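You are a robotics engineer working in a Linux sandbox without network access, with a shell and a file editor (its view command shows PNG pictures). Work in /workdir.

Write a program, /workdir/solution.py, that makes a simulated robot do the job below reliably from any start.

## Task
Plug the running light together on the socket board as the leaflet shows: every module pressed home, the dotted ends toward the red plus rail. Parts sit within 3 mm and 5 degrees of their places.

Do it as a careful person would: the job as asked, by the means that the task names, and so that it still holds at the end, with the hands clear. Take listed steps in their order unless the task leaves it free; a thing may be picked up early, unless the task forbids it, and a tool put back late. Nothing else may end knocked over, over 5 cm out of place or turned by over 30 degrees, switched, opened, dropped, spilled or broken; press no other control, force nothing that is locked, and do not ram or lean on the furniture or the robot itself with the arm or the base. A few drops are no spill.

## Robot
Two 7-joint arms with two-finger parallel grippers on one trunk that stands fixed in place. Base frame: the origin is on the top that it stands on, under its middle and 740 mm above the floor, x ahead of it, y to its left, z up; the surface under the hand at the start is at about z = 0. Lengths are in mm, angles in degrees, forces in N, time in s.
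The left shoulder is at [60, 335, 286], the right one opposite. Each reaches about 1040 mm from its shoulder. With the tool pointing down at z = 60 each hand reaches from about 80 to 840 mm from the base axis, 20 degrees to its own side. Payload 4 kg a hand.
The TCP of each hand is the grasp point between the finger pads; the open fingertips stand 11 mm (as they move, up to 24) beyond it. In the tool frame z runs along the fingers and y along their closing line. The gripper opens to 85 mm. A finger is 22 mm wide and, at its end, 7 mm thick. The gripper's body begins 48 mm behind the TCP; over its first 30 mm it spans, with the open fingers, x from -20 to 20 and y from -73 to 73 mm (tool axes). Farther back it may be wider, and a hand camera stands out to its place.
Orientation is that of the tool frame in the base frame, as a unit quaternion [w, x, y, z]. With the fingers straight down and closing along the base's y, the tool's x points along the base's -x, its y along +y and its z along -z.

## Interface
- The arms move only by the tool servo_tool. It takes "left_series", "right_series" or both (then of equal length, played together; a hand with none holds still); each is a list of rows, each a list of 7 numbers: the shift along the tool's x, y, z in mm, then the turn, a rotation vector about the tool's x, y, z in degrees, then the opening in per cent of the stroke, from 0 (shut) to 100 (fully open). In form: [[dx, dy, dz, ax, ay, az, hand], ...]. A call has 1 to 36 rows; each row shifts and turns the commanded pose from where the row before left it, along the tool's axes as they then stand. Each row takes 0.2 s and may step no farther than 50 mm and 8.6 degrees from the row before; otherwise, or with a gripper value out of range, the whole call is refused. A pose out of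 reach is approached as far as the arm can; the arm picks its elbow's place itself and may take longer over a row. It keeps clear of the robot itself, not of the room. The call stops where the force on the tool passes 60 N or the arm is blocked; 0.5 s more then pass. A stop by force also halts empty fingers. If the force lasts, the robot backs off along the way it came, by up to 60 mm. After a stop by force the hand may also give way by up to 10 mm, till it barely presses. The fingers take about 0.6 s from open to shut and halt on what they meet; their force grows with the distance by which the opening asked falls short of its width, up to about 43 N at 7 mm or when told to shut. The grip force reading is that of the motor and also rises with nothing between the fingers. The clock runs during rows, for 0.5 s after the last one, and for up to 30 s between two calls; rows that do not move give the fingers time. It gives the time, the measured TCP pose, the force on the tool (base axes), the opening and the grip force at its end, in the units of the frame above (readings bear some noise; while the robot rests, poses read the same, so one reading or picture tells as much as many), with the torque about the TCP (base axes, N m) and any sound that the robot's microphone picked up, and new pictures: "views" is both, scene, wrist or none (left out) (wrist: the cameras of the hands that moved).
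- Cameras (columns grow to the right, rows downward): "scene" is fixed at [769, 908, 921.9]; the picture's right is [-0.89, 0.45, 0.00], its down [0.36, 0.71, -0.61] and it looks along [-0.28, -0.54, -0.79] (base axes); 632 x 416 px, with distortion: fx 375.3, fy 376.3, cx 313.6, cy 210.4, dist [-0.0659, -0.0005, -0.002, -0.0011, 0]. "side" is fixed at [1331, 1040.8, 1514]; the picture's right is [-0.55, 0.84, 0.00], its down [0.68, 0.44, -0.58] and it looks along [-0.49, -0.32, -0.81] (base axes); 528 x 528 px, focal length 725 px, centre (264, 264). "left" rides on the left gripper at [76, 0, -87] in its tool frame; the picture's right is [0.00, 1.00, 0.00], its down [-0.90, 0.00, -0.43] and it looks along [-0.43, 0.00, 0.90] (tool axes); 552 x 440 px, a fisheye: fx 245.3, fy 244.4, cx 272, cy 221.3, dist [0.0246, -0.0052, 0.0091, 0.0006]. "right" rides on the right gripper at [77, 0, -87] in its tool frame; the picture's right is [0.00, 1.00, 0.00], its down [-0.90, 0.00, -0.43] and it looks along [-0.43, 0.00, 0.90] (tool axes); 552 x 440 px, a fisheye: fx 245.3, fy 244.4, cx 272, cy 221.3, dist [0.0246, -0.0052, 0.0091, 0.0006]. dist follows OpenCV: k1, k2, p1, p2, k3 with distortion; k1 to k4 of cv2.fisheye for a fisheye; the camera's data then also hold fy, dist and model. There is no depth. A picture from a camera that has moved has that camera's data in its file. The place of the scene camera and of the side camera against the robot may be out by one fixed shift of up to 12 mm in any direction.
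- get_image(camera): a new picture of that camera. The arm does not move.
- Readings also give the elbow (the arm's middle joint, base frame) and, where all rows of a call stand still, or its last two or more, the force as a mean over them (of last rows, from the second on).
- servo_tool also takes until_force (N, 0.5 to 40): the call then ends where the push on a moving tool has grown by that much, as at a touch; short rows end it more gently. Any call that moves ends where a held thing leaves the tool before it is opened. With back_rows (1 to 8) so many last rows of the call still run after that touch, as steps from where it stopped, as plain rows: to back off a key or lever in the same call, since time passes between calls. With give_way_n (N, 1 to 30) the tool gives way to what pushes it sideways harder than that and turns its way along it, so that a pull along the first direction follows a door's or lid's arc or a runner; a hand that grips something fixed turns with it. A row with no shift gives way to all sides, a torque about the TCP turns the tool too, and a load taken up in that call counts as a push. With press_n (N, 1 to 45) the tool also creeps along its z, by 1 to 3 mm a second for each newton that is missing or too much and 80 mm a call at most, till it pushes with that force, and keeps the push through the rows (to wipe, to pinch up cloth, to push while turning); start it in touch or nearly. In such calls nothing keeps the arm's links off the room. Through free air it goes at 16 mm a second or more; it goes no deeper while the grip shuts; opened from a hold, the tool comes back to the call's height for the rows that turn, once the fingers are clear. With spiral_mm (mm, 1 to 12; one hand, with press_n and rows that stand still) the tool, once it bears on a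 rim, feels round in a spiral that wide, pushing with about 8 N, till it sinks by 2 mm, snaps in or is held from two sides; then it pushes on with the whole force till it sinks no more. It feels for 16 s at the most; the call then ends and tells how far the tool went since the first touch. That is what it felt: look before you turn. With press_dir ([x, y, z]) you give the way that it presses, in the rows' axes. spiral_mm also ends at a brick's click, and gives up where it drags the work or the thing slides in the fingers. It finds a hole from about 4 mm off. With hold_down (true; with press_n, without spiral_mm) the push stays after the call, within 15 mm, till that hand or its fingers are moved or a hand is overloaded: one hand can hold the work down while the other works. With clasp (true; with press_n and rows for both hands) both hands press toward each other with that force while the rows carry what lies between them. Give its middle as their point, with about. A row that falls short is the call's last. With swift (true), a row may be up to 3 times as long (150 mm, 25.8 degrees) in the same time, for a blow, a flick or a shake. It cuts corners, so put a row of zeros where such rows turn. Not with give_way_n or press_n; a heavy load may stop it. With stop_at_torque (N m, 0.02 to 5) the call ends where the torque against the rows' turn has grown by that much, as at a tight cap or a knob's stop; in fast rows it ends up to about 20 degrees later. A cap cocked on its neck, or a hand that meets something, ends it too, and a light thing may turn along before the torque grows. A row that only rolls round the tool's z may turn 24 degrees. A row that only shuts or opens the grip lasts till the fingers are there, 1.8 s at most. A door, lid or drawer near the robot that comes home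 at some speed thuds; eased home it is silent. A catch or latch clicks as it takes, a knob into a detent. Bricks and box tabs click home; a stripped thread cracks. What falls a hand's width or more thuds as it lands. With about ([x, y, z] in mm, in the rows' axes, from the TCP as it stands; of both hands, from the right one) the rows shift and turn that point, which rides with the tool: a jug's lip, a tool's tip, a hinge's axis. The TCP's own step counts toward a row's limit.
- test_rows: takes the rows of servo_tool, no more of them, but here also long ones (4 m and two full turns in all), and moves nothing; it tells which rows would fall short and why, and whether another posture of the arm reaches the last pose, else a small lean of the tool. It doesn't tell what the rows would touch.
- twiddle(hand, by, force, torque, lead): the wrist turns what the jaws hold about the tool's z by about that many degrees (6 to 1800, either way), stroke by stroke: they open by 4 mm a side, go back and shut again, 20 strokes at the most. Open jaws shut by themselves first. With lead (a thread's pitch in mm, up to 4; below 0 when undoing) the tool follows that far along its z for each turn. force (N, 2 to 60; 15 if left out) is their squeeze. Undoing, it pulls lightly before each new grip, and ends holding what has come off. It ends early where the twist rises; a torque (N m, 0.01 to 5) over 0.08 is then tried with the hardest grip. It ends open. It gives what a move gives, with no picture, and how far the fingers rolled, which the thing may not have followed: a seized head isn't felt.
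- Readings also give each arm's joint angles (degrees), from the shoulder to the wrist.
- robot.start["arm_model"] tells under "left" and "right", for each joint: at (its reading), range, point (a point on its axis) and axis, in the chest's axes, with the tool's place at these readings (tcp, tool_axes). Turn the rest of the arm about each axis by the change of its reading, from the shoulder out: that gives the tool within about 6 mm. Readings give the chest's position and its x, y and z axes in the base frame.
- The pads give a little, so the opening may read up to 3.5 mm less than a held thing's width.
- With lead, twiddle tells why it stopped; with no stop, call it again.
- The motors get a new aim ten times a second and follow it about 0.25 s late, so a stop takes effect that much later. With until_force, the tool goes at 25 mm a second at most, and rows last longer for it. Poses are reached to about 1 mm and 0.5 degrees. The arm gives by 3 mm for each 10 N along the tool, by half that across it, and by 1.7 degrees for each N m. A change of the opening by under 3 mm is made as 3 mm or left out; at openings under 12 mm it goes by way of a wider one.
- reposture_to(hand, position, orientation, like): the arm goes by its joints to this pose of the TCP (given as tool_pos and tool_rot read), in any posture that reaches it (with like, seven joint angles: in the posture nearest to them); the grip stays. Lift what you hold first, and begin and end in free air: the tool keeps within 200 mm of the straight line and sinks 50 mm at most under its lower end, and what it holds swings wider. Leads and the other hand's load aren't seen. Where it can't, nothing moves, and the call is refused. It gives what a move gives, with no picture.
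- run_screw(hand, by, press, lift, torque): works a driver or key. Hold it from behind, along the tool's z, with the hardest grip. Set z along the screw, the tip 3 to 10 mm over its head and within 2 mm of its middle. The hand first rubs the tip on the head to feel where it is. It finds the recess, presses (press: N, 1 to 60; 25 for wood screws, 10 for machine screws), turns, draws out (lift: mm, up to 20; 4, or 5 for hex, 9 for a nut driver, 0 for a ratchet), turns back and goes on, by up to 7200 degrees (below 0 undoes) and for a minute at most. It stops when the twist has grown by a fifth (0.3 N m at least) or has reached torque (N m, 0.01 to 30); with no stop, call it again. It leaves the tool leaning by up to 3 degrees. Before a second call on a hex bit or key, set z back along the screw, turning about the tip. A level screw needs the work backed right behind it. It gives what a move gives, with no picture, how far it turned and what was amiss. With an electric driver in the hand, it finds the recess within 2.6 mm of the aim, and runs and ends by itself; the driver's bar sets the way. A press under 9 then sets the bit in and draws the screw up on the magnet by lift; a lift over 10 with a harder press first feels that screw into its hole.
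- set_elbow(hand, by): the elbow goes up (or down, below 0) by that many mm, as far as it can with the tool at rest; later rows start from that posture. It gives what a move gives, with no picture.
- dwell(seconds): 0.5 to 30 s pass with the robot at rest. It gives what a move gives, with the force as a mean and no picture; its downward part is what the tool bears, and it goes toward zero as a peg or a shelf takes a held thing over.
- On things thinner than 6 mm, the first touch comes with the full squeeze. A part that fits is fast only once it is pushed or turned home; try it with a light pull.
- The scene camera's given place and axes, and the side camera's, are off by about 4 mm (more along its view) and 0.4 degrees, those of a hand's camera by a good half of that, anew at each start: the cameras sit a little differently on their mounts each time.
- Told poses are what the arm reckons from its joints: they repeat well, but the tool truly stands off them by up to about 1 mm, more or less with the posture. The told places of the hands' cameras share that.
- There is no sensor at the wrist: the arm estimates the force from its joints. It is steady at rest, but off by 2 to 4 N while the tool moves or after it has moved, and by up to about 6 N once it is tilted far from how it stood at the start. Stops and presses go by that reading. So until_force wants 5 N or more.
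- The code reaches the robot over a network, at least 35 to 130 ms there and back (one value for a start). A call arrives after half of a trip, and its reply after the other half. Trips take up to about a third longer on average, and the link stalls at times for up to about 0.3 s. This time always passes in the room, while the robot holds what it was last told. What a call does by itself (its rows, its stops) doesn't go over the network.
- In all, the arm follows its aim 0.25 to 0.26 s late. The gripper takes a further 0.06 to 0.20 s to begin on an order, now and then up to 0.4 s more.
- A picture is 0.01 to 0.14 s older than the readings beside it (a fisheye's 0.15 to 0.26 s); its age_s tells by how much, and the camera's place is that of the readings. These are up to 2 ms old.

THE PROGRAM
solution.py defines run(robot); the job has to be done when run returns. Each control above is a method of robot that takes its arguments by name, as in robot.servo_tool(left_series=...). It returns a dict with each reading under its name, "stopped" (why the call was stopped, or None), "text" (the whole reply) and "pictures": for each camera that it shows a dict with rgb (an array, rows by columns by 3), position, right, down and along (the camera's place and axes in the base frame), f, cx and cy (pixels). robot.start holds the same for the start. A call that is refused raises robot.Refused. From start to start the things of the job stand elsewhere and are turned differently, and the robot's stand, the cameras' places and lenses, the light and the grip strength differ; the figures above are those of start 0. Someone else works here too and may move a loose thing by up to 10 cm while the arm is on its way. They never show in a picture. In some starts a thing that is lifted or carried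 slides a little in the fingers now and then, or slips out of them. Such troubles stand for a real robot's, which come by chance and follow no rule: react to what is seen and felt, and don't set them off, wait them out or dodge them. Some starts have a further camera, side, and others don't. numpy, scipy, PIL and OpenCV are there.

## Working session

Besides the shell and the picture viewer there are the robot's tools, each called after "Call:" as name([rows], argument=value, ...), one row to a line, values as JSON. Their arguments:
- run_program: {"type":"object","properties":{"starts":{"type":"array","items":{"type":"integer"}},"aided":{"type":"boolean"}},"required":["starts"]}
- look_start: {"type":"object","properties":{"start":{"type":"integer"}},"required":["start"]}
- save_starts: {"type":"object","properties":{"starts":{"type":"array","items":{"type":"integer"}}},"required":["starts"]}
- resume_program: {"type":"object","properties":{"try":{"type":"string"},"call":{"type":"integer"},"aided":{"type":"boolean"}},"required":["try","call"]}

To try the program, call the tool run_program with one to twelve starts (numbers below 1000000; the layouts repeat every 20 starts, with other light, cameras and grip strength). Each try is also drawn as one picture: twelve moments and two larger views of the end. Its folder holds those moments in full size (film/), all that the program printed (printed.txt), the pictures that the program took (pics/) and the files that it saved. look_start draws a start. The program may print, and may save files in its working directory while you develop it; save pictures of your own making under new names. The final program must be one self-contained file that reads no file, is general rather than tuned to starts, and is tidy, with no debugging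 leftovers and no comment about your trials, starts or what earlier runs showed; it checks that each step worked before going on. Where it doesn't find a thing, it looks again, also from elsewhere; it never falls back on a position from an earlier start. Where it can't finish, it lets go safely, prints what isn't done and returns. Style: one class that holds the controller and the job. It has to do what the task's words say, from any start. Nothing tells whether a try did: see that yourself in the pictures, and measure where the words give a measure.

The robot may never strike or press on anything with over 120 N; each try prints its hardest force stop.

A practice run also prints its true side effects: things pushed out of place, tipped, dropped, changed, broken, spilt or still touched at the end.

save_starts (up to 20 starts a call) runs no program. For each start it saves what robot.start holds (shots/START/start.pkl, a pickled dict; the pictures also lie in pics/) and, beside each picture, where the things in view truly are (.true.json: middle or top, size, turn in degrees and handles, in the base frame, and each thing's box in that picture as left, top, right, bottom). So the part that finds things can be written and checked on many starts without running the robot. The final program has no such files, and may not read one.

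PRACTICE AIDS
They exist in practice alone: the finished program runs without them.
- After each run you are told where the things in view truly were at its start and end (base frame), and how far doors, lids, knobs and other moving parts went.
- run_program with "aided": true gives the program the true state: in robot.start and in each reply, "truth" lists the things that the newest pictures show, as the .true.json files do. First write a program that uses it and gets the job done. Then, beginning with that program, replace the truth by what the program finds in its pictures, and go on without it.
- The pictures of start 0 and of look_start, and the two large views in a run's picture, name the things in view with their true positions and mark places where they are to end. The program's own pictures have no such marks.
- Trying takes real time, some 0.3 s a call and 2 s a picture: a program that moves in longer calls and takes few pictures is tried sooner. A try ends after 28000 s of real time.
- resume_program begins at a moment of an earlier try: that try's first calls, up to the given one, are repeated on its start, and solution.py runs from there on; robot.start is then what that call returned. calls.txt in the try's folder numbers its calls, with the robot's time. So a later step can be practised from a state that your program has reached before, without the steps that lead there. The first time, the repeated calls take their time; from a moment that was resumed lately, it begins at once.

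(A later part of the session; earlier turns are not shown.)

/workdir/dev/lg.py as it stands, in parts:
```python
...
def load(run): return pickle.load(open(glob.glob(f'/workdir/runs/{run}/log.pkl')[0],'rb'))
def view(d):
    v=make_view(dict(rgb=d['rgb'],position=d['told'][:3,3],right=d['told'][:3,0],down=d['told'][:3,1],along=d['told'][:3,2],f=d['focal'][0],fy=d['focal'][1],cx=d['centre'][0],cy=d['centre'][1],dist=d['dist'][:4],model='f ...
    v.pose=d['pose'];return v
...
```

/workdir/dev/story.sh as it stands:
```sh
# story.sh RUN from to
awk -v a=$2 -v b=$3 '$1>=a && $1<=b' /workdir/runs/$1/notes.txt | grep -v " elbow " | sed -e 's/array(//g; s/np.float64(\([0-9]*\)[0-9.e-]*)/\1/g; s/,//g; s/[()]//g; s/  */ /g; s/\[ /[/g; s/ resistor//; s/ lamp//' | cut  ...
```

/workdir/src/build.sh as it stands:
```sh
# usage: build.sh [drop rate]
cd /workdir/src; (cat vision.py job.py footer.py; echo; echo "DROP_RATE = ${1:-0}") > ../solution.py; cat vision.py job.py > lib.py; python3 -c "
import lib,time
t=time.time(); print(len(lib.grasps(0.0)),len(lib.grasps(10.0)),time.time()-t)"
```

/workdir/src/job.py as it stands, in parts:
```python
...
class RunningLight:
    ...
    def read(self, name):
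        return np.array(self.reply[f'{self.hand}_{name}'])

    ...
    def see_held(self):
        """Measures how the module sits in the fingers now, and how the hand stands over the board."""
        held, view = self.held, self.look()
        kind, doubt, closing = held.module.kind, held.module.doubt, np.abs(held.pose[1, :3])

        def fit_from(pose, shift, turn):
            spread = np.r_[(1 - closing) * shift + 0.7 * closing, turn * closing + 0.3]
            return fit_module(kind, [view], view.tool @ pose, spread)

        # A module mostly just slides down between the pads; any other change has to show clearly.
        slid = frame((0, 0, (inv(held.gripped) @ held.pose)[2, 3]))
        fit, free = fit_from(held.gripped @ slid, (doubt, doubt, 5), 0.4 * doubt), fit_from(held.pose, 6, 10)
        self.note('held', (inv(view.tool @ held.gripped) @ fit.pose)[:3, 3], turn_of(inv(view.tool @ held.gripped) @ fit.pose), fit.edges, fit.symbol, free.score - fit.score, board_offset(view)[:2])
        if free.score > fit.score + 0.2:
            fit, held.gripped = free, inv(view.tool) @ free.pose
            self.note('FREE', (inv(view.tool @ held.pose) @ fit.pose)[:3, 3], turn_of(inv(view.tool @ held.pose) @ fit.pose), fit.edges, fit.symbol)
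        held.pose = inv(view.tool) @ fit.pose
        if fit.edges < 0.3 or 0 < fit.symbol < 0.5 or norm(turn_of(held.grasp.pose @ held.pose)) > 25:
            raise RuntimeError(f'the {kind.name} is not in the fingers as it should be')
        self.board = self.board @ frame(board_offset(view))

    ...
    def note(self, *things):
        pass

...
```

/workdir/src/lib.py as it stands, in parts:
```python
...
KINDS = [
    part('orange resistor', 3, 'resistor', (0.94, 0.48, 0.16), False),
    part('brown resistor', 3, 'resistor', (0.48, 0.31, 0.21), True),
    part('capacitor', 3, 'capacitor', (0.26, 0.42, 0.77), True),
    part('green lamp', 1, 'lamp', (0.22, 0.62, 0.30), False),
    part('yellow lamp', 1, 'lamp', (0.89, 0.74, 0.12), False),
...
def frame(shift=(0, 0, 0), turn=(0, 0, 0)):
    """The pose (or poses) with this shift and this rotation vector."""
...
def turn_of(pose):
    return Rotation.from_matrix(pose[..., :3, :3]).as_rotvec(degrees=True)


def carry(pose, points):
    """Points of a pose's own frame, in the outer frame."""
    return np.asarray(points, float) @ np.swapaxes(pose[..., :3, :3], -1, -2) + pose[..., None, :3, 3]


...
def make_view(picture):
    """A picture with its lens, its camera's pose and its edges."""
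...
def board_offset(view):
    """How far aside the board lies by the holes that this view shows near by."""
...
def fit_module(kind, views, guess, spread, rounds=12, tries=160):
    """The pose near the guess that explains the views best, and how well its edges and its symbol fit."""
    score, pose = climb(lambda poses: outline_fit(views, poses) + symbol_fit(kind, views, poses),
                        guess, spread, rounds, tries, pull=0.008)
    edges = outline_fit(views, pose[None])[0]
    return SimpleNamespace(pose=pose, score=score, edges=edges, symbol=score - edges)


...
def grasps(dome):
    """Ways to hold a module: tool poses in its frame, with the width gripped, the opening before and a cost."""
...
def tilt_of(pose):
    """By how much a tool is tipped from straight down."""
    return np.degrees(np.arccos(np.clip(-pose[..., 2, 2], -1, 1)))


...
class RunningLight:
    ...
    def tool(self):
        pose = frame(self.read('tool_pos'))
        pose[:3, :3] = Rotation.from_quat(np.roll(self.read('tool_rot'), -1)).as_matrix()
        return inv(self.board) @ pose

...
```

View /workdir/v/a.png

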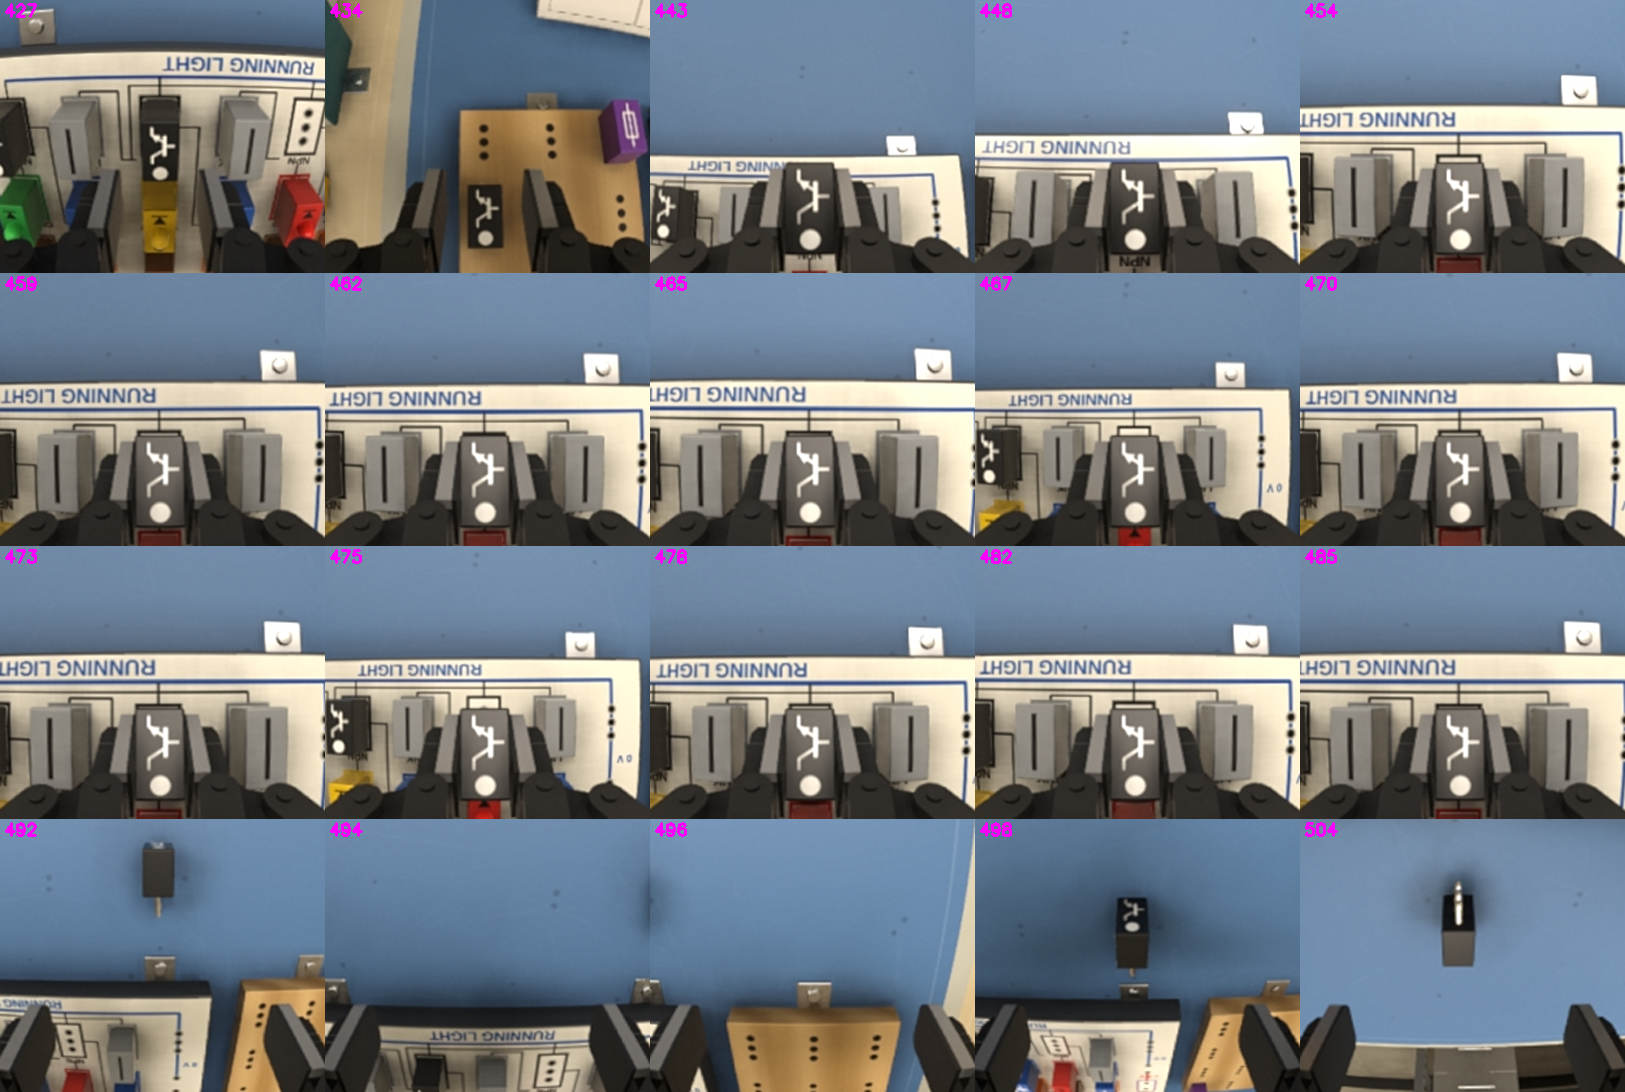

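```bash
cd /workdir; cp solution.py src/final_016.py; cd src; sh build.sh 0
```

```text
21132 16452 1.0218870639801025
```

Call:
run_program(starts=[45])

```text
start 45: the program ran to its end; ended at 752 s after 426 calls; force stops 0; side effects: none; picture: runs/017_start45/film.png
truly, at the start (base frame, mm): fuse module middle [759.0, 502.0, 28.0], turned -135.0 degrees; orange resistor module middle [406.0, 221.0, 28.0], turned -135.0 degrees; brown resistor module middle [687.0, 575.0, 28.0], turned -135.0 degrees; capacitor module middle [755.0, 570.0, 28.0], turned -135.0 degrees; red lamp module middle [683.0, 642.0, 33.0], turned 45.0 degrees; link module middle [338.0, 225.0, 28.0], turned -135.0 degrees; transistor module middle [374.0, 189.0, 28.0], turned -135.0 degrees; orange resistor module middle [401.0, 289.0, 28.0], turned -135.0 degrees; brown resistor module middle [333.0, 293.0, 28.0], turned -135.0 degrees; capacitor module middle [715.0, 674.0, 28.0], turned 45.0 degrees; yellow lamp module middle [719.0, 606.0, 33.0], turned -135.0 degrees; link module middle [437.0, 253.0, 28.0], turned -135.0 degrees; transistor module middle [365.0, 325.0, 28.0], turned -135.0 degrees; orange resistor module middle [302.0, 261.0, 28.0], turned -135.0 degrees; brown resistor module middle [723.0, 538.0, 28.0], turned -135.0 degrees; capacitor module middle [651.0, 611.0, 28.0], turned -135.0 degrees
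truly, at the end (base frame, mm): fuse module middle [696.0, 471.0, 32.0], turned 45.0 degrees; orange resistor module middle [664.0, 439.0, 32.0], turned -135.0 degrees; brown resistor module middle [632.0, 407.0, 32.0], turned -135.0 degrees; capacitor module middle [562.0, 414.0, 32.0], turned -135.0 degrees; red lamp module middle [594.0, 445.0, 37.0], turned -135.0 degrees; link module middle [460.0, 388.0, 32.0], turned -135.0 degrees; transistor module middle [492.0, 420.0, 32.0], turned -135.0 degrees; orange resistor module middle [600.0, 376.0, 32.0], turned -135.0 degrees; brown resistor module middle [505.0, 280.0, 32.0], turned -135.0 degrees; capacitor module middle [499.0, 350.0, 32.0], turned -135.0 degrees; yellow lamp module middle [530.0, 382.0, 37.0], turned -135.0 degrees; link module middle [588.0, 515.0, 32.0], turned -135.0 degrees; transistor module middle [428.0, 357.0, 32.0], turned -135.0 degrees; orange resistor module middle [537.0, 312.0, 32.0], turned -135.0 degrees; brown resistor module middle [569.0, 344.0, 32.0], turned -135.0 degrees; capacitor module middle [626.0, 477.0, 32.0], turned -135.0 degrees
The running light is plugged together.
```

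```bash
cd /workdir; cp src/final_016.py solution.py; sh dev/story.sh 017_start45 660 900 140
```

```text
665 v87 sighted transistor [-0.63 0.62 0.26] 0.73 0.93
670 v87 pick transistor 0 15 48.00 False [0.22 0.49 0.14]
671 v87 grip 35.2 [0.1 0.5 1.6]
685 v88 held [-0.6 0.79 -0.22] [-0.03 -0.19 -0.04] 0.48 0.95 0.06 [-0.05 -0.02]
690 v89 held [-0.24 0.48 -0.37] [-0.02 -0.52 -0.02] 0.51 0.96 0.01 [-0.02 -0.37]
690 v89 aim [-0.02 -0.12 20.88]
692 v89 entered [0.61 -0.04 9.42] [0.1 0.6 5.9] False
695 v89 pressed [-0.02 0.18 -1.17] True snap
698 v90 home transistor [0.51 0.19 0.35] 0.62 0.94 0.15
698 v90 plan plug True 90 10 32 [-135. 54. 30.] 9 9
704 v91 sighted fuse [-0.09 -1.04 0.25] 0.65 0.95
712 v91 pick fuse 90 10 32.00 False [-0.31 -0.18 0.21]
713 v91 grip 18.8 [-1.6 0.9 0.3]
727 v92 held [-0.25 -0.94 0.1 ] [0.05 -0.04 -0.03] 0.58 0.97 0.06 [0.65 0.5 ]
732 v93 held [-0.23 -0.88 -0.37] [0.1 -0.01 -0.03] 0.53 0.97 0.06 [-0.01 -0.17]
732 v93 aim [0.19 0.3 20.97]
734 v93 entered [0.07 -0.69 10.18] [-1.7 0.8 5.2] False
736 v93 pressed [0.13 -0.06 -0.43] True snap
740 v94 home fuse [-0.36 -0.73 1.77] 0.60 0.94 0.94
744 v95 home capacitor [0.07 -0.47 1.44] 0.54 0.95 0.22
744 v95 home brown [0.01 -0.31 0.01] 0.54 0.89 0.89
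744 v95 home yellow [0.04 -0.29 0.39] 0.63 0.90 0.53
744 v95 home green [-0.11 -0.31 -0.33] 0.58 0.93 0.63
744 v95 home link [0. -0.38 0.83] 0.65 0.97 0.97
744 v95 home transistor [0.08 0.28 0.39] 0.50 0.94 0.21
744 v95 home transistor [-0.14 -0.51 0.02] 0.63 0.93 0.15
744 v95 home brown [0.05 -0.26 -0.54] 0.56 0.89 0.89
744 v95 home orange [-0. 0.14 -0.73] 0.61 0.90 0.89
748 v96 home brown [-0.14 -0.14 -0.39] 0.53 0.88 0.88
748 v96 home capacitor [-0.24 -0.01 -0. ] 0.44 0.94 0.24
748 v96 home capacitor [-0.39 -0.59 1.01] 0.55 0.96 0.24
748 v96 home transistor [-0.27 -0.02 0.26] 0.60 0.94 0.18
748 v96 home fuse [-0.4 0.25 -0.33] 0.54 0.88 0.88
748 v96 home link [-0.54 -0.31 -0.83] 0.60 0.95 0.94
748 v96 home link [0.46 -0.22 -1.29] 0.51 0.97 0.97
748 v96 home orange [0.09 -0.05 -0.37] 0.45 0.89 0.89
748 v96 home orange [-0.19 -0. -0.24] 0.59 0.88 0.88
748 v96 home red [-0.18 -0.21 -0.26] 0.63 0.92 0.56
752 v96 cpu 53.22
```

```bash
cd /workdir; cat > dev/t22.py <<'EOF'
import sys, glob, json, cv2, numpy as np
sys.path.insert(0,'/workdir/src')
from lib import *
np.set_printoptions(suppress=True,precision=1,linewidth=200)
KN={k.name:k for k in KINDS}
L=__import__('pickle').load(open('/workdir/runs/017_start45/log.pkl','rb'))
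d0=L['views'][89]; mount=inv(d0['told'])@d0['board']@d0['pose']; board=d0['board']
tool_in_told=inv(d0['told'])@board@d0['tool']
goal=frame((-45,-54,30))
prev=None
for n in (443,448,454,459,462,465,467,470,473,475,478,482,485):
    j=f'/workdir/runs/016_start45/pics/{n}_left.json'
    d=json.load(open(j)); d['rgb']=cv2.imread(j[:-4]+'png')[...,::-1]
    v=make_view(d); v.pose=inv(board)@v.told@mount; v.tool=inv(board)@v.told@tool_in_told
    if prev is None:
        g=goal.copy(); g[:3,3]=v.tool[:3,3]+[0,0,5]
        f=fit_module(KN['transistor'],[v],g,(1,8,8,6,.5,.5),rounds=20,tries=300)
    else:
        f=fit_module(KN['transistor'],[v],v.tool@prev,(.7,4,4,8,.5,.5),rounds=20,tries=300)
    prev=inv(v.tool)@f.pose
    o=inv(goal)@f.pose
    print(n,'tool',(v.tool-goal)[:3,3],round(float(tilt_of(v.tool))),'mod',o[:3,3],turn_of(o),'pins',carry(o,[(0,0,-45)])[0]+[0,0,30],'inhand',prev[:3,3],round(f.edges,2),round(f.symbol,2),board_offset(v)[:2])
EOF
python3 dev/t22.py; grep -h "plan plug" runs/01[3457]*/notes.txt | sed 's/np.float64//g' | awk '{print $6,$7}' | sort | uniq -c | sort -k1 -n -r | head -30
```

```text
443 tool [-0.   7.7 70.4] 45 mod [ 0.1  1.9 71.8] [0.7 0.  0.1] pins [ 0.1  2.4 56.8] inhand [ 5.1 -0.1  3.1] 0.58 0.93 [0.5 0. ]
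448 tool [ 0.2  5.7 20.5] 44 mod [ 0.9  0.2 25. ] [-7.1  0.3  0. ] pins [ 0.7 -5.3 10.4] inhand [ 7.1 -0.7  0.6] 0.55 0.91 [ 0.8 -0.1]
454 tool [-0.5  6.1 17.1] 30 mod [-0.   0.8 12.5] [4.8 0.2 0.2] pins [-0.2  4.5 -2.3] inhand [ 2.3 -0.4  6.6] 0.67 0.95 [ 0.1 -0.1]
459 tool [-0.1  4.  20.6] 29 mod [ 0.5 -1.2 16.7] [ 0.3  0.1 -0.3] pins [ 0.4 -0.9  1.7] inhand [ 2.6 -0.6  5.9] 0.62 0.95 [0.4 0. ]
462 tool [-0.5  3.7 23.8] 30 mod [ 0.1 -1.1 17.4] [ 4.8 -0.2 -0.2] pins [0.2 2.7 2.5] inhand [ 0.9 -0.5  8. ] 0.67 0.94 [0.2 0.2]
465 tool [-0.7  3.9 12.4] 30 mod [-0.1 -0.5  4.1] [12.9 -0.1  0.3] pins [-0.1  9.5 -9.8] inhand [-0.2 -0.5  9.4] 0.72 0.92 [ 0.4 -0.1]
467 tool [ 0.2  5.3 69.9] 29 mod [ 0.7  0.1 64.7] [ 7.5  0.1 -0.1] pins [ 0.6  6.  50.1] inhand [ 2.1 -0.5  7. ] 0.68 0.94 [ 0.6 -0.1]
470 tool [ 0.2  5.2 25.7] 31 mod [ 0.7  0.3 20.1] [ 7.9  0.1 -0.1] pins [0.6 6.4 5.5] inhand [ 1.5 -0.5  7.3] 0.61 0.96 [ 0.2 -0. ]
473 tool [-0.9  4.6 12.6] 30 mod [-0.4  0.   4.4] [12.6 -0.6 -0. ] pins [ 0.1  9.8 -9.5] inhand [-0.2 -0.4  9.4] 0.7 0.93 [0.3 0.1]
475 tool [ 0.2  6.6 69.5] 29 mod [ 0.6  1.4 64.5] [ 8.1 -0.  -0. ] pins [ 0.6  7.7 49.9] inhand [ 2.1 -0.4  7. ] 0.68 0.94 [ 0.7 -0.1]
478 tool [ 0.3  5.  25.1] 31 mod [ 0.8  0.  19.6] [ 7.4 -0.1  0. ] pins [0.9 5.8 5. ] inhand [ 1.4 -0.4  7.3] 0.58 0.96 [ 0.2 -0.1]
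482 tool [-0.4  5.5 24.7] 30 mod [ 0.1  0.2 20.6] [ 6.9 -0.1  0.5] pins [0.2 5.7 5.9] inhand [ 2.5 -0.4  6.2] 0.64 0.96 [ 0.3 -0.1]
485 tool [-0.5  4.1 12.3] 30 mod [ 0.1 -0.5  4.9] [13.9 -0.1  0.4] pins [ 0.2 10.3 -8.8] inhand [ 0.3 -0.5  8.7] 0.71 0.94 [ 0.5 -0.1]
    184 ((270, 0),
     80 ((90, 0),
     18 ((270, -15),
     17 ((90, 35),
     14 ((270, -5),
     13 ((90, 10),
     13 ((0, 15),
     10 ((270, 30),
      8 ((270, 25),
      5 ((270, 45),
      5 ((270, -10),
      4 ((270, 10),
      1 ((90, 30),
      1 ((90, 25),
      1 ((90, -5),
```

```bash
cd /workdir; python3 - <<'EOF'
import glob,cv2,numpy as np
t=[]
for n in (443,448,454,459,465,485):
    im=cv2.imread(f'runs/016_start45/pics/{n}_left.png')[225:335,235:310]; im=cv2.resize(im,None,fx=3.6,fy=3.6,interpolation=cv2.INTER_CUBIC)
    im=(255*(im/255.)**0.6).astype(np.uint8)
    for y in range(0,im.shape[0],36): im[y,::6]=(0,255,0)
    cv2.putText(im,str(n),(4,16),0,0.55,(255,0,255),2); t.append(im)
cv2.imwrite('v/a.png',np.hstack(t))
EOF
grep -h FREE runs/01[457]*/notes.txt
```

```text
635 v78 FREE [-0.1  -0.3   2.42] [-4.15 -0.02  0.03] 0.56 0.98
```

View /workdir/v/a.png

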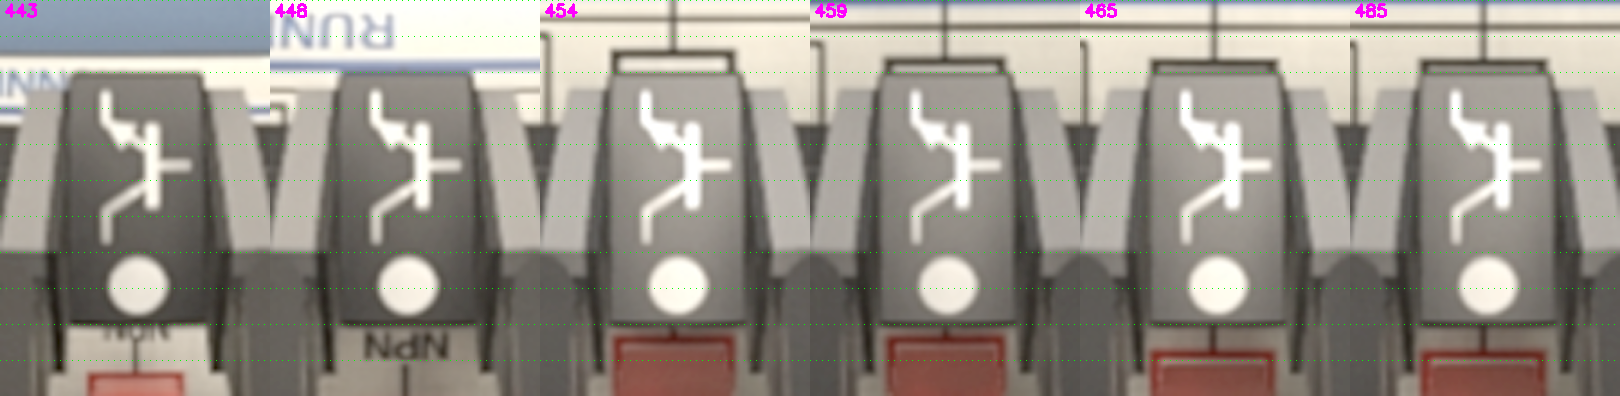

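```bash
cd /workdir; cat > dev/t23.py <<'EOF'
import sys, glob, json, cv2, numpy as np
sys.path.insert(0,'/workdir/src')
from lib import *
np.set_printoptions(suppress=True,precision=1,linewidth=200)
KN={k.name:k for k in KINDS}
L=__import__('pickle').load(open('/workdir/runs/017_start45/log.pkl','rb'))
d0=L['views'][89]; mount=inv(d0['told'])@d0['board']@d0['pose']; board=d0['board']
tool_in_told=inv(d0['told'])@board@d0['tool']
goal=frame((-45,-54,30))
def V(n):
    j=f'/workdir/runs/016_start45/pics/{n}_left.json'
    d=json.load(open(j)); d['rgb']=cv2.imread(j[:-4]+'png')[...,::-1]
    v=make_view(d); v.pose=inv(board)@v.told@mount; v.tool=inv(board)@v.told@tool_in_told
    return v
v=V(443)
for g in [g for g in grasps(0.0) if g.way==(270,45) and g.opening==32]:
    f=fit_module(KN['transistor'],[v],v.tool@inv(g.pose),(.7,.5,5,.5,.3,.3))
    print(inv(g.pose)[:3,3],g.cost,round(f.score,2),(inv(v.tool@inv(g.pose))@f.pose)[:3,3]) if f.score>1.3 else 0
g=max([g for g in grasps(0.0) if g.way==(270,45) and g.opening==32],key=lambda g:fit_module(KN['transistor'],[v],v.tool@inv(g.pose),(.7,.5,.5,.5,.3,.3),6,80).score)
gripped=pose=inv(g.pose)
for n in (443,448,454,459,462,465,467,470,473,475,478,482,485):
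    v=V(n); closing=np.abs(pose[1,:3])
    def fit_from(p,shift,turn): return fit_module(KN['transistor'],[v],v.tool@p,np.r_[(1-closing)*shift+.7*closing,turn*closing+.3])
    slid=frame((0,0,(inv(gripped)@pose)[2,3]))
    fit,free=fit_from(gripped@slid,(.5,.5,5),.2),fit_from(pose,6,10)
    a,b=inv(v.tool@gripped)@fit.pose,inv(v.tool@gripped)@free.pose
    print(n,'anch',a[:3,3],turn_of(a)[0].round(1),fit.edges.round(2),fit.symbol.round(2),'| free',b[:3,3],turn_of(b)[0].round(1),free.edges.round(2),free.symbol.round(2))
    pose=inv(v.tool)@fit.pose
EOF
python3 dev/t23.py
```

```text
[7.6 0.  6. ] 0.9908695652173913 1.33 [ 0.5  2.5 -7. ]
[4.6 0.  6. ] 0.2875047258979206 1.5 [0.1 1.6 1.4]
443 anch [ 0.5  2.5 -7. ] -0.6 0.49 0.84 | free [ 0.1  3.8 -0. ] 0.1 0.58 0.92
448 anch [  0.4   2.4 -10.6] -0.6 0.39 0.86 | free [0.7 4.4 3.7] -15.5 0.56 0.93
454 anch [ 0.4  2.9 -4.3] -0.9 0.67 0.88 | free [ 0.4  3.2 -4.5] -8.6 0.68 0.94
459 anch [ 0.3  2.9 -5.9] -0.6 0.59 0.93 | free [ 0.5  3.2 -6.2] -7.1 0.61 0.95
462 anch [ 0.5  3.  -7.9] -0.6 0.68 0.93 | free [ 0.5  3.  -7.7] -0.8 0.68 0.93
465 anch [ 0.5  3.  -7.9] -0.6 0.71 0.92 | free [ 0.5  3.1 -7.6] -0.7 0.72 0.93
467 anch [ 0.4  2.8 -4.4] -0.8 0.66 0.88 | free [ 0.5  3.2 -4.6] -8.9 0.68 0.94
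470 anch [ 0.4  3.  -9. ] -0.6 0.57 0.91 | free [ 0.5  3.4 -5. ] -5.2 0.6 0.96
473 anch [ 0.4  2.9 -8.1] -0.7 0.69 0.92 | free [ 0.5  3.1 -7.7] -1.1 0.7 0.93
475 anch [ 0.4  2.8 -4.4] -0.8 0.66 0.88 | free [ 0.4  3.2 -4.6] -8.9 0.68 0.94
478 anch [ 0.4  2.9 -9.2] -0.6 0.58 0.91 | free [ 0.4  3.4 -5.3] -5.6 0.58 0.96
482 anch [ 0.4  2.9 -4.7] -0.8 0.63 0.9 | free [ 0.4  3.4 -3.8] -7.6 0.64 0.96
485 anch [ 0.4  3.  -7.9] -0.6 0.71 0.93 | free [ 0.5  3.2 -7.1] -0.9 0.71 0.94
```

```bash
cd /workdir; sed -i 's/^g=max(.*/g=min([g for g in grasps(0.0) if g.way==(270,45) and g.opening==32],key=lambda g:g.cost)/' dev/t23.py; python3 dev/t23.py | tail -13; grep -h " held " runs/01[457]*/notes.txt | sed 's/[][]/ /g' | awk '{print $10,$11,$12}' | python3 -c "
import sys,numpy as np
a=np.loadtxt(sys.stdin); print(len(a)); 
for c in a.T: print(np.percentile(c,[0,1,5,25,50,75,95,99,100]).round(2))
s=a[a[:,1]>0]; print(np.percentile(s[:,1],[0,1,5,25,50]), (a[:,1]==0).mean())"
```

```text
443 anch [0.1 1.6 1.4] -0.3 0.58 0.93 | free [0.1 1.7 2.1] 0.1 0.59 0.92
448 anch [0.1 1.5 4.7] -0.4 0.55 0.84 | free [0.5 2.4 7.3] -15.1 0.57 0.93
454 anch [ 0.4  0.9 -1.4] -0.4 0.65 0.9 | free [ 0.4  1.1 -2.3] -8.9 0.68 0.94
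459 anch [ 0.5  0.9 -6.5] -0.1 0.61 0.92 | free [ 0.5  1.2 -4. ] -7.5 0.6 0.95
462 anch [ 0.5  0.9 -5.6] -0.3 0.68 0.93 | free [ 0.5  0.9 -5.6] -1.4 0.68 0.93
465 anch [ 0.5  0.9 -5.5] -0.2 0.72 0.93 | free [ 0.5  0.9 -5.5] -0.8 0.72 0.93
467 anch [ 0.4  0.8 -2.1] -0.4 0.65 0.9 | free [ 0.5  1.1 -2.4] -9.0 0.67 0.94
470 anch [ 0.5  1.1 -2.6] -0.3 0.59 0.95 | free [ 0.4  1.3 -2.9] -5.5 0.6 0.96
473 anch [ 0.5  0.9 -5.5] -0.2 0.7 0.93 | free [ 0.5  1.  -5.4] -0.9 0.7 0.93
475 anch [ 0.4  0.8 -1.9] -0.4 0.65 0.89 | free [ 0.4  1.1 -2.4] -8.6 0.68 0.94
478 anch [ 0.4  1.  -6.6] -0.2 0.6 0.92 | free [ 0.4  1.3 -3.1] -5.9 0.58 0.96
482 anch [ 0.4  1.1 -2.1] -0.4 0.61 0.95 | free [ 0.4  1.3 -1.5] -7.4 0.64 0.96
485 anch [ 0.5  0.9 -5.5] -0.2 0.72 0.93 | free [ 0.5  1.  -5. ] -0.6 0.71 0.94ValueError: could not convert string to float: 'the'

The above exception was the direct cause of the following exception:

Traceback (most recent call last):
  File "<string>", line 3, in <module>
    a=np.loadtxt(sys.stdin); print(len(a));
ValueError: could not convert string 'the' to float64 at row 2, column 1.
```

```bash
cd /workdir; grep -hE "^[0-9]+ v[0-9]+ held " runs/01[457]*/notes.txt | sed 's/[][]/ /g' | awk '{print $10,$11,$12}' | python3 -c "
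import sys,numpy as np
a=np.loadtxt(sys.stdin); print(len(a)); 
for c in a.T: print(np.percentile(c,[0,1,5,25,50,75,95,99,100]).round(2))
s=a[a[:,1]>0]; print(np.percentile(s[:,1],[0,1,5,25,50]), (a[:,1]==0).mean())"; grep -E "^[0-9]+ v[0-9]+ held " runs/01[457]*/notes.txt | sed 's/[][]/ /g; s/runs.//; s/.notes.txt//' | awk '$12>0.11' | cut -c1-130 | tr -s ' '; head -c 1800 dev/t21.py
```

```text
455
[0.25 0.44 0.49 0.55 0.59 0.64 0.68 0.72 0.75]
[0.   0.   0.81 0.92 0.94 0.96 0.98 0.98 0.99]
[-0.01  0.    0.    0.01  0.02  0.04  0.1   0.15  0.24]
[0.26   0.7747 0.83   0.93   0.94  ] 0.015384615384615385
015_start12:189 v26 held -0.3 -0.59 5.14 -0.03 0.09 0.05 0.25 0.26 0.19 0.05 -0.15 
015_start12:556 v64 held -0.33 0.73 3.17 -0.15 -0.01 -0.04 0.49 0.97 0.13 -0. 0.32 
015_start24:264 v31 held -0.16 0.64 2.61 2.04 -0.06 -0.06 0.61 0.00 0.12 0.08 0.2 
015_start24:557 v66 held 0.08 0.15 0.07 0.08 0.03 -0.09 0.50 0.97 0.14 0.19 0.01 
015_start24:600 v70 held -0.28 0.91 7.78 -0.79 -0.05 -0.05 0.51 0.88 0.15 0.28 0.29 
015_start24:606 v72 held 0. 0.76 8.8 -1.22 -0.01 0.05 0.53 0.85 0.16 0.24 0.25 
015_start24:612 v73 held -0.02 1.25 4.23 -1.13 -0.01 0.04 0.53 0.88 0.15 -0.22 -0.07 
015_start24:616 v74 held -0.19 0.36 10.75 -0.06 0.01 -0.04 0.55 0.81 0.17 -0.15 -0.34 
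015_start24:635 v78 held -0. 1.25 4.45 -1.74 0.02 0.02 0.44 0.87 0.24 0.02 0.1 
015_start25:921 v97 held 0.72 -0.05 1.27 0.02 0.04 0.04 0.49 0.98 0.12 -0.24 -0.11 
015_start27:1437 v155 held 0.19 -0.37 0.88 0.04 -0.08 0.01 0.48 0.97 0.12 0.24 0.34 
015_start27:1442 v156 held 0.17 -0.42 0.85 0. 1.17 0.05 0.50 0.97 0.14 0.12 0.16 
015_start27:1451 v158 held 0.11 -0.28 0.77 0.03 1.15 0.01 0.52 0.97 0.12 -0.03 0.1 
015_start27:1843 v195 held 1.35 0.39 -1.36 0.04 0.85 0.05 0.55 0.97 0.12 -0.08 0.19 
017_start45:359 v49 held 0.38 0.42 8.31 -1.04 -0.01 -0.06 0.56 0.89 0.12 0.03 -0.07 
from lg import *
L=load('009_start0'); d=L['views'][84]; v=view(d)
ims=[]
for x in (7,11):
    # plane: u = tool y, v = tool z
    ys=np.arange(-75,75,0.15); zs=np.arange(-60,28,0.15)
    Y,Z=np.meshgrid(ys,zs)
    P=np.stack([0*Y+x,Y,Z],-1)
    im=pick_pixels(v.rgb,project(v,carry(d['tool'],P)))
    im=np.clip(255*(im/255)**0.55,0,255).copy()
    for y in range(-70,71,10):
        cv2.line(im,(int((y+75)/.15),0),(int((y+75)/.15),im.shape[0]),(255,0,0) if y else (255,255,0),1)
    for z in range(-60,28,10):
        cv2.line(im,(0,int((z+60)/.15)),(im.shape[1],int((z+60)/.15)),(255,0,0) if z else (255,255,0),1)
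    ims.append(im)
save('a',np.vstack(ims)); print(fingertip(44.5))
```

```bash
cd /workdir; cat > dev/t24.py <<'EOF'
from lg import *
import multiprocessing as mp
def work(run):
    L=load(run); out=[]; V=L['views']; rng=np.random.default_rng(1)
    for i,d in enumerate(V[:-1]):
        if not d['held'] or not V[i+1]['held'] or (i and V[i-1]['held']): continue
        kind=KN[d['held'][0]]; v=view(d); v.tool=d['tool']; truth=V[i+1]['held'][1]
        for name,change in (('none',np.eye(4)),('shift2',frame((rng.choice([-2,2]),0,0))),('piv7',None),('piv14',None)):
            if change is None:
                c=frame((0,0,12)); change=c@frame(turn=(0,rng.choice([-1,1])*int(name[3:]),0))@inv(c)
            g=change@d['held'][1]; closing=np.abs(g[1,:3])
            def fit_from(p,shift,turn): return fit_module(kind,[v],v.tool@p,np.r_[(1-closing)*shift+.7*closing,turn*closing+.3])
            fits=[fit_from(g,(.5,.5,5),.2),fit_from(g,(3,3,5),0),fit_from(g,6,10)]
            err=[norm(carry(inv(v.tool@truth)@f.pose,[(0,0,-45)])[0][:2]) for f in fits]
            out.append((name,[f.score for f in fits],err,float(tilt_of(v.tool))))
    return out
if __name__=='__main__':
    R=sum(mp.Pool(2).map(work,['017_start45','014_start2','014_start6','014_start15','014_start16','014_start19']),[])
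    pickle.dump(R,open('t24.pkl','wb'))
EOF
cd dev; time OMP_NUM_THREADS=1 python3 t24.py; cat > t25.py <<'EOF'
import pickle,numpy as np
R=pickle.load(open('t24.pkl','rb'))
for pen in ((0,9,.2),(0,.15,.25),(0,.12,.22),(0,.1,.2),(0,.15,.2),(0,.12,.17),(0,.1,.15)):
    s=''
    for name in ('none','shift2','piv7','piv14'):
        e=np.array([r[2][np.argmax(np.array(r[1])-pen)] for r in R if r[0]==name])
        s+=f'{name} med {np.median(e):.1f} >2:{(e>2).sum()} >5:{(e>5).sum()} | '
    print(pen,len(e),s)
EOF
python3 t25.py
```

```text
(0, 9, 0.2) 114 none med 0.0 >2:0 >5:0 | shift2 med 1.1 >2:4 >5:0 | piv7 med 0.7 >2:41 >5:6 | piv14 med 0.6 >2:23 >5:16 | 
(0, 0.15, 0.25) 114 none med 0.0 >2:0 >5:0 | shift2 med 1.1 >2:4 >5:0 | piv7 med 2.2 >2:58 >5:7 | piv14 med 0.7 >2:34 >5:30 | 
(0, 0.12, 0.22) 114 none med 0.0 >2:0 >5:0 | shift2 med 1.1 >2:4 >5:0 | piv7 med 1.0 >2:49 >5:7 | piv14 med 0.6 >2:27 >5:21 | 
(0, 0.1, 0.2) 114 none med 0.0 >2:0 >5:0 | shift2 med 1.1 >2:4 >5:0 | piv7 med 0.7 >2:42 >5:7 | piv14 med 0.6 >2:23 >5:17 | 
(0, 0.15, 0.2) 114 none med 0.0 >2:0 >5:0 | shift2 med 1.1 >2:4 >5:0 | piv7 med 0.7 >2:41 >5:6 | piv14 med 0.6 >2:23 >5:16 | 
(0, 0.12, 0.17) 114 none med 0.0 >2:0 >5:0 | shift2 med 1.1 >2:4 >5:0 | piv7 med 0.7 >2:32 >5:5 | piv14 med 0.6 >2:19 >5:12 | 
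(0, 0.1, 0.15) 114 none med 0.0 >2:0 >5:0 | shift2 med 1.1 >2:4 >5:0 | piv7 med 0.6 >2:23 >5:3 | piv14 med 0.5 >2:16 >5:9 | 
real	1m52.010s
user	3m37.892s
sys	0m1.610s
```

```bash
cd /workdir/src; python3 - <<'EOF'
j = open('job.py').read()
a = j.index("        # A module mostly just slides down between the pads")
b = j.index("        held.pose = inv(view.tool) @ fit.pose\n")
new = """        # A module mostly just slides down between the pads; a shift has to show clearly, and a turn even more so.
        slid = held.gripped @ frame((0, 0, (inv(held.gripped) @ held.pose)[2, 3]))
        fits = [fit_from(slid, (doubt, doubt, 5), 0.4 * doubt), fit_from(held.pose, (3, 3, 5), 0),
                fit_from(held.pose, 6, 10)]
        change = np.argmax([fit.score - 0.1 * k for k, fit in enumerate(fits)])
        fit = fits[change]
        self.note('held', (inv(view.tool @ held.gripped) @ fits[0].pose)[:3, 3], turn_of(inv(view.tool @ held.gripped) @ fits[0].pose), fits[0].edges, fits[0].symbol, fits[2].score - fits[0].score, board_offset(view)[:2])
        self.note('FREE', change, (inv(view.tool @ held.pose) @ fit.pose)[:3, 3], turn_of(inv(view.tool @ held.pose) @ fit.pose), fit.edges, fit.symbol) if change else 0
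"""
j = j[:a] + new + j[b:]
j = j.replace("        held.pose = inv(view.tool) @ fit.pose\n", "        held.pose = inv(view.tool) @ fit.pose\n        if change:\n            held.gripped = held.pose\n")
open('job.py', 'w').write(j)
EOF
sh build.sh 0; grep -n -A24 "def see_held" job.py | grep -v self.note
cd ..; cat >> dev/t23.py <<'EOF'
print()
v=V(448)
for off in (0,-.5,-1,-1.5):
    g=gripped@frame((0,off,0)); p=inv(V(443).tool)@fit_module(KN['transistor'],[V(443)],V(443).tool@g,(.7,.5,5,.5,.3,.3)).pose
    fits=[fit_from(g@frame((0,0,(inv(g)@p)[2,3])),(.5,.5,5),.2),fit_from(p,(3,3,5),0),fit_from(p,6,10)]
    print(off,[(round(float(f.score),2),(inv(v.tool@gripped)@f.pose)[:3,3],turn_of(inv(v.tool@gripped)@f.pose)[0].round(1)) for f in fits])
EOF
python3 dev/t23.py | tail -4
```

```text
21132 16452 0.9706439971923828
569:    def see_held(self):
570-        """Measures how the module sits in the fingers now, and how the hand stands over the board."""
571-        held, view = self.held, self.look()
572-        kind, doubt, closing = held.module.kind, held.module.doubt, np.abs(held.pose[1, :3])
573-
574-        def fit_from(pose, shift, turn):
575-            spread = np.r_[(1 - closing) * shift + 0.7 * closing, turn * closing + 0.3]
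576-            return fit_module(kind, [view], view.tool @ pose, spread)
577-
578-        # A module mostly just slides down between the pads; a shift has to show clearly, and a turn even more so.
579-        slid = held.gripped @ frame((0, 0, (inv(held.gripped) @ held.pose)[2, 3]))
580-        fits = [fit_from(slid, (doubt, doubt, 5), 0.4 * doubt), fit_from(held.pose, (3, 3, 5), 0),
581-                fit_from(held.pose, 6, 10)]
582-        change = np.argmax([fit.score - 0.1 * k for k, fit in enumerate(fits)])
583-        fit = fits[change]
586-        held.pose = inv(view.tool) @ fit.pose
587-        if change:
588-            held.gripped = held.pose
589-        if fit.edges < 0.3 or 0 < fit.symbol < 0.5 or norm(turn_of(held.grasp.pose @ held.pose)) > 25:
590-            raise RuntimeError(f'the {kind.name} is not in the fingers as it should be')
591-        self.board = self.board @ frame(board_offset(view))
592-
593-    def hover(self, aim):
0 [(1.39, array([0.1, 1.5, 4.4]), np.float64(-0.5)), (1.43, array([0.5, 1.8, 6.2]), np.float64(-0.3)), (1.5, array([0.6, 2.5, 7.4]), np.float64(-15.1))]
-0.5 [(1.29, array([ 0.4,  0.7, -2.2]), np.float64(-0.5)), (1.43, array([0.5, 1.8, 6.2]), np.float64(-0.4)), (1.49, array([0.5, 2.4, 7.1]), np.float64(-15.2))]
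-1 [(1.27, array([ 0.4,  0.5, -7.5]), np.float64(-0.4)), (1.41, array([0.9, 1.8, 2.9]), np.float64(-0.5)), (1.49, array([0.5, 2.4, 7.5]), np.float64(-15.0))]
-1.5 [(1.26, array([ 0.4,  0.3, -8. ]), np.float64(-0.5)), (1.41, array([0.9, 1.8, 3.3]), np.float64(-0.7)), (1.49, array([0.8, 2.3, 5.7]), np.float64(-15.6))]
```

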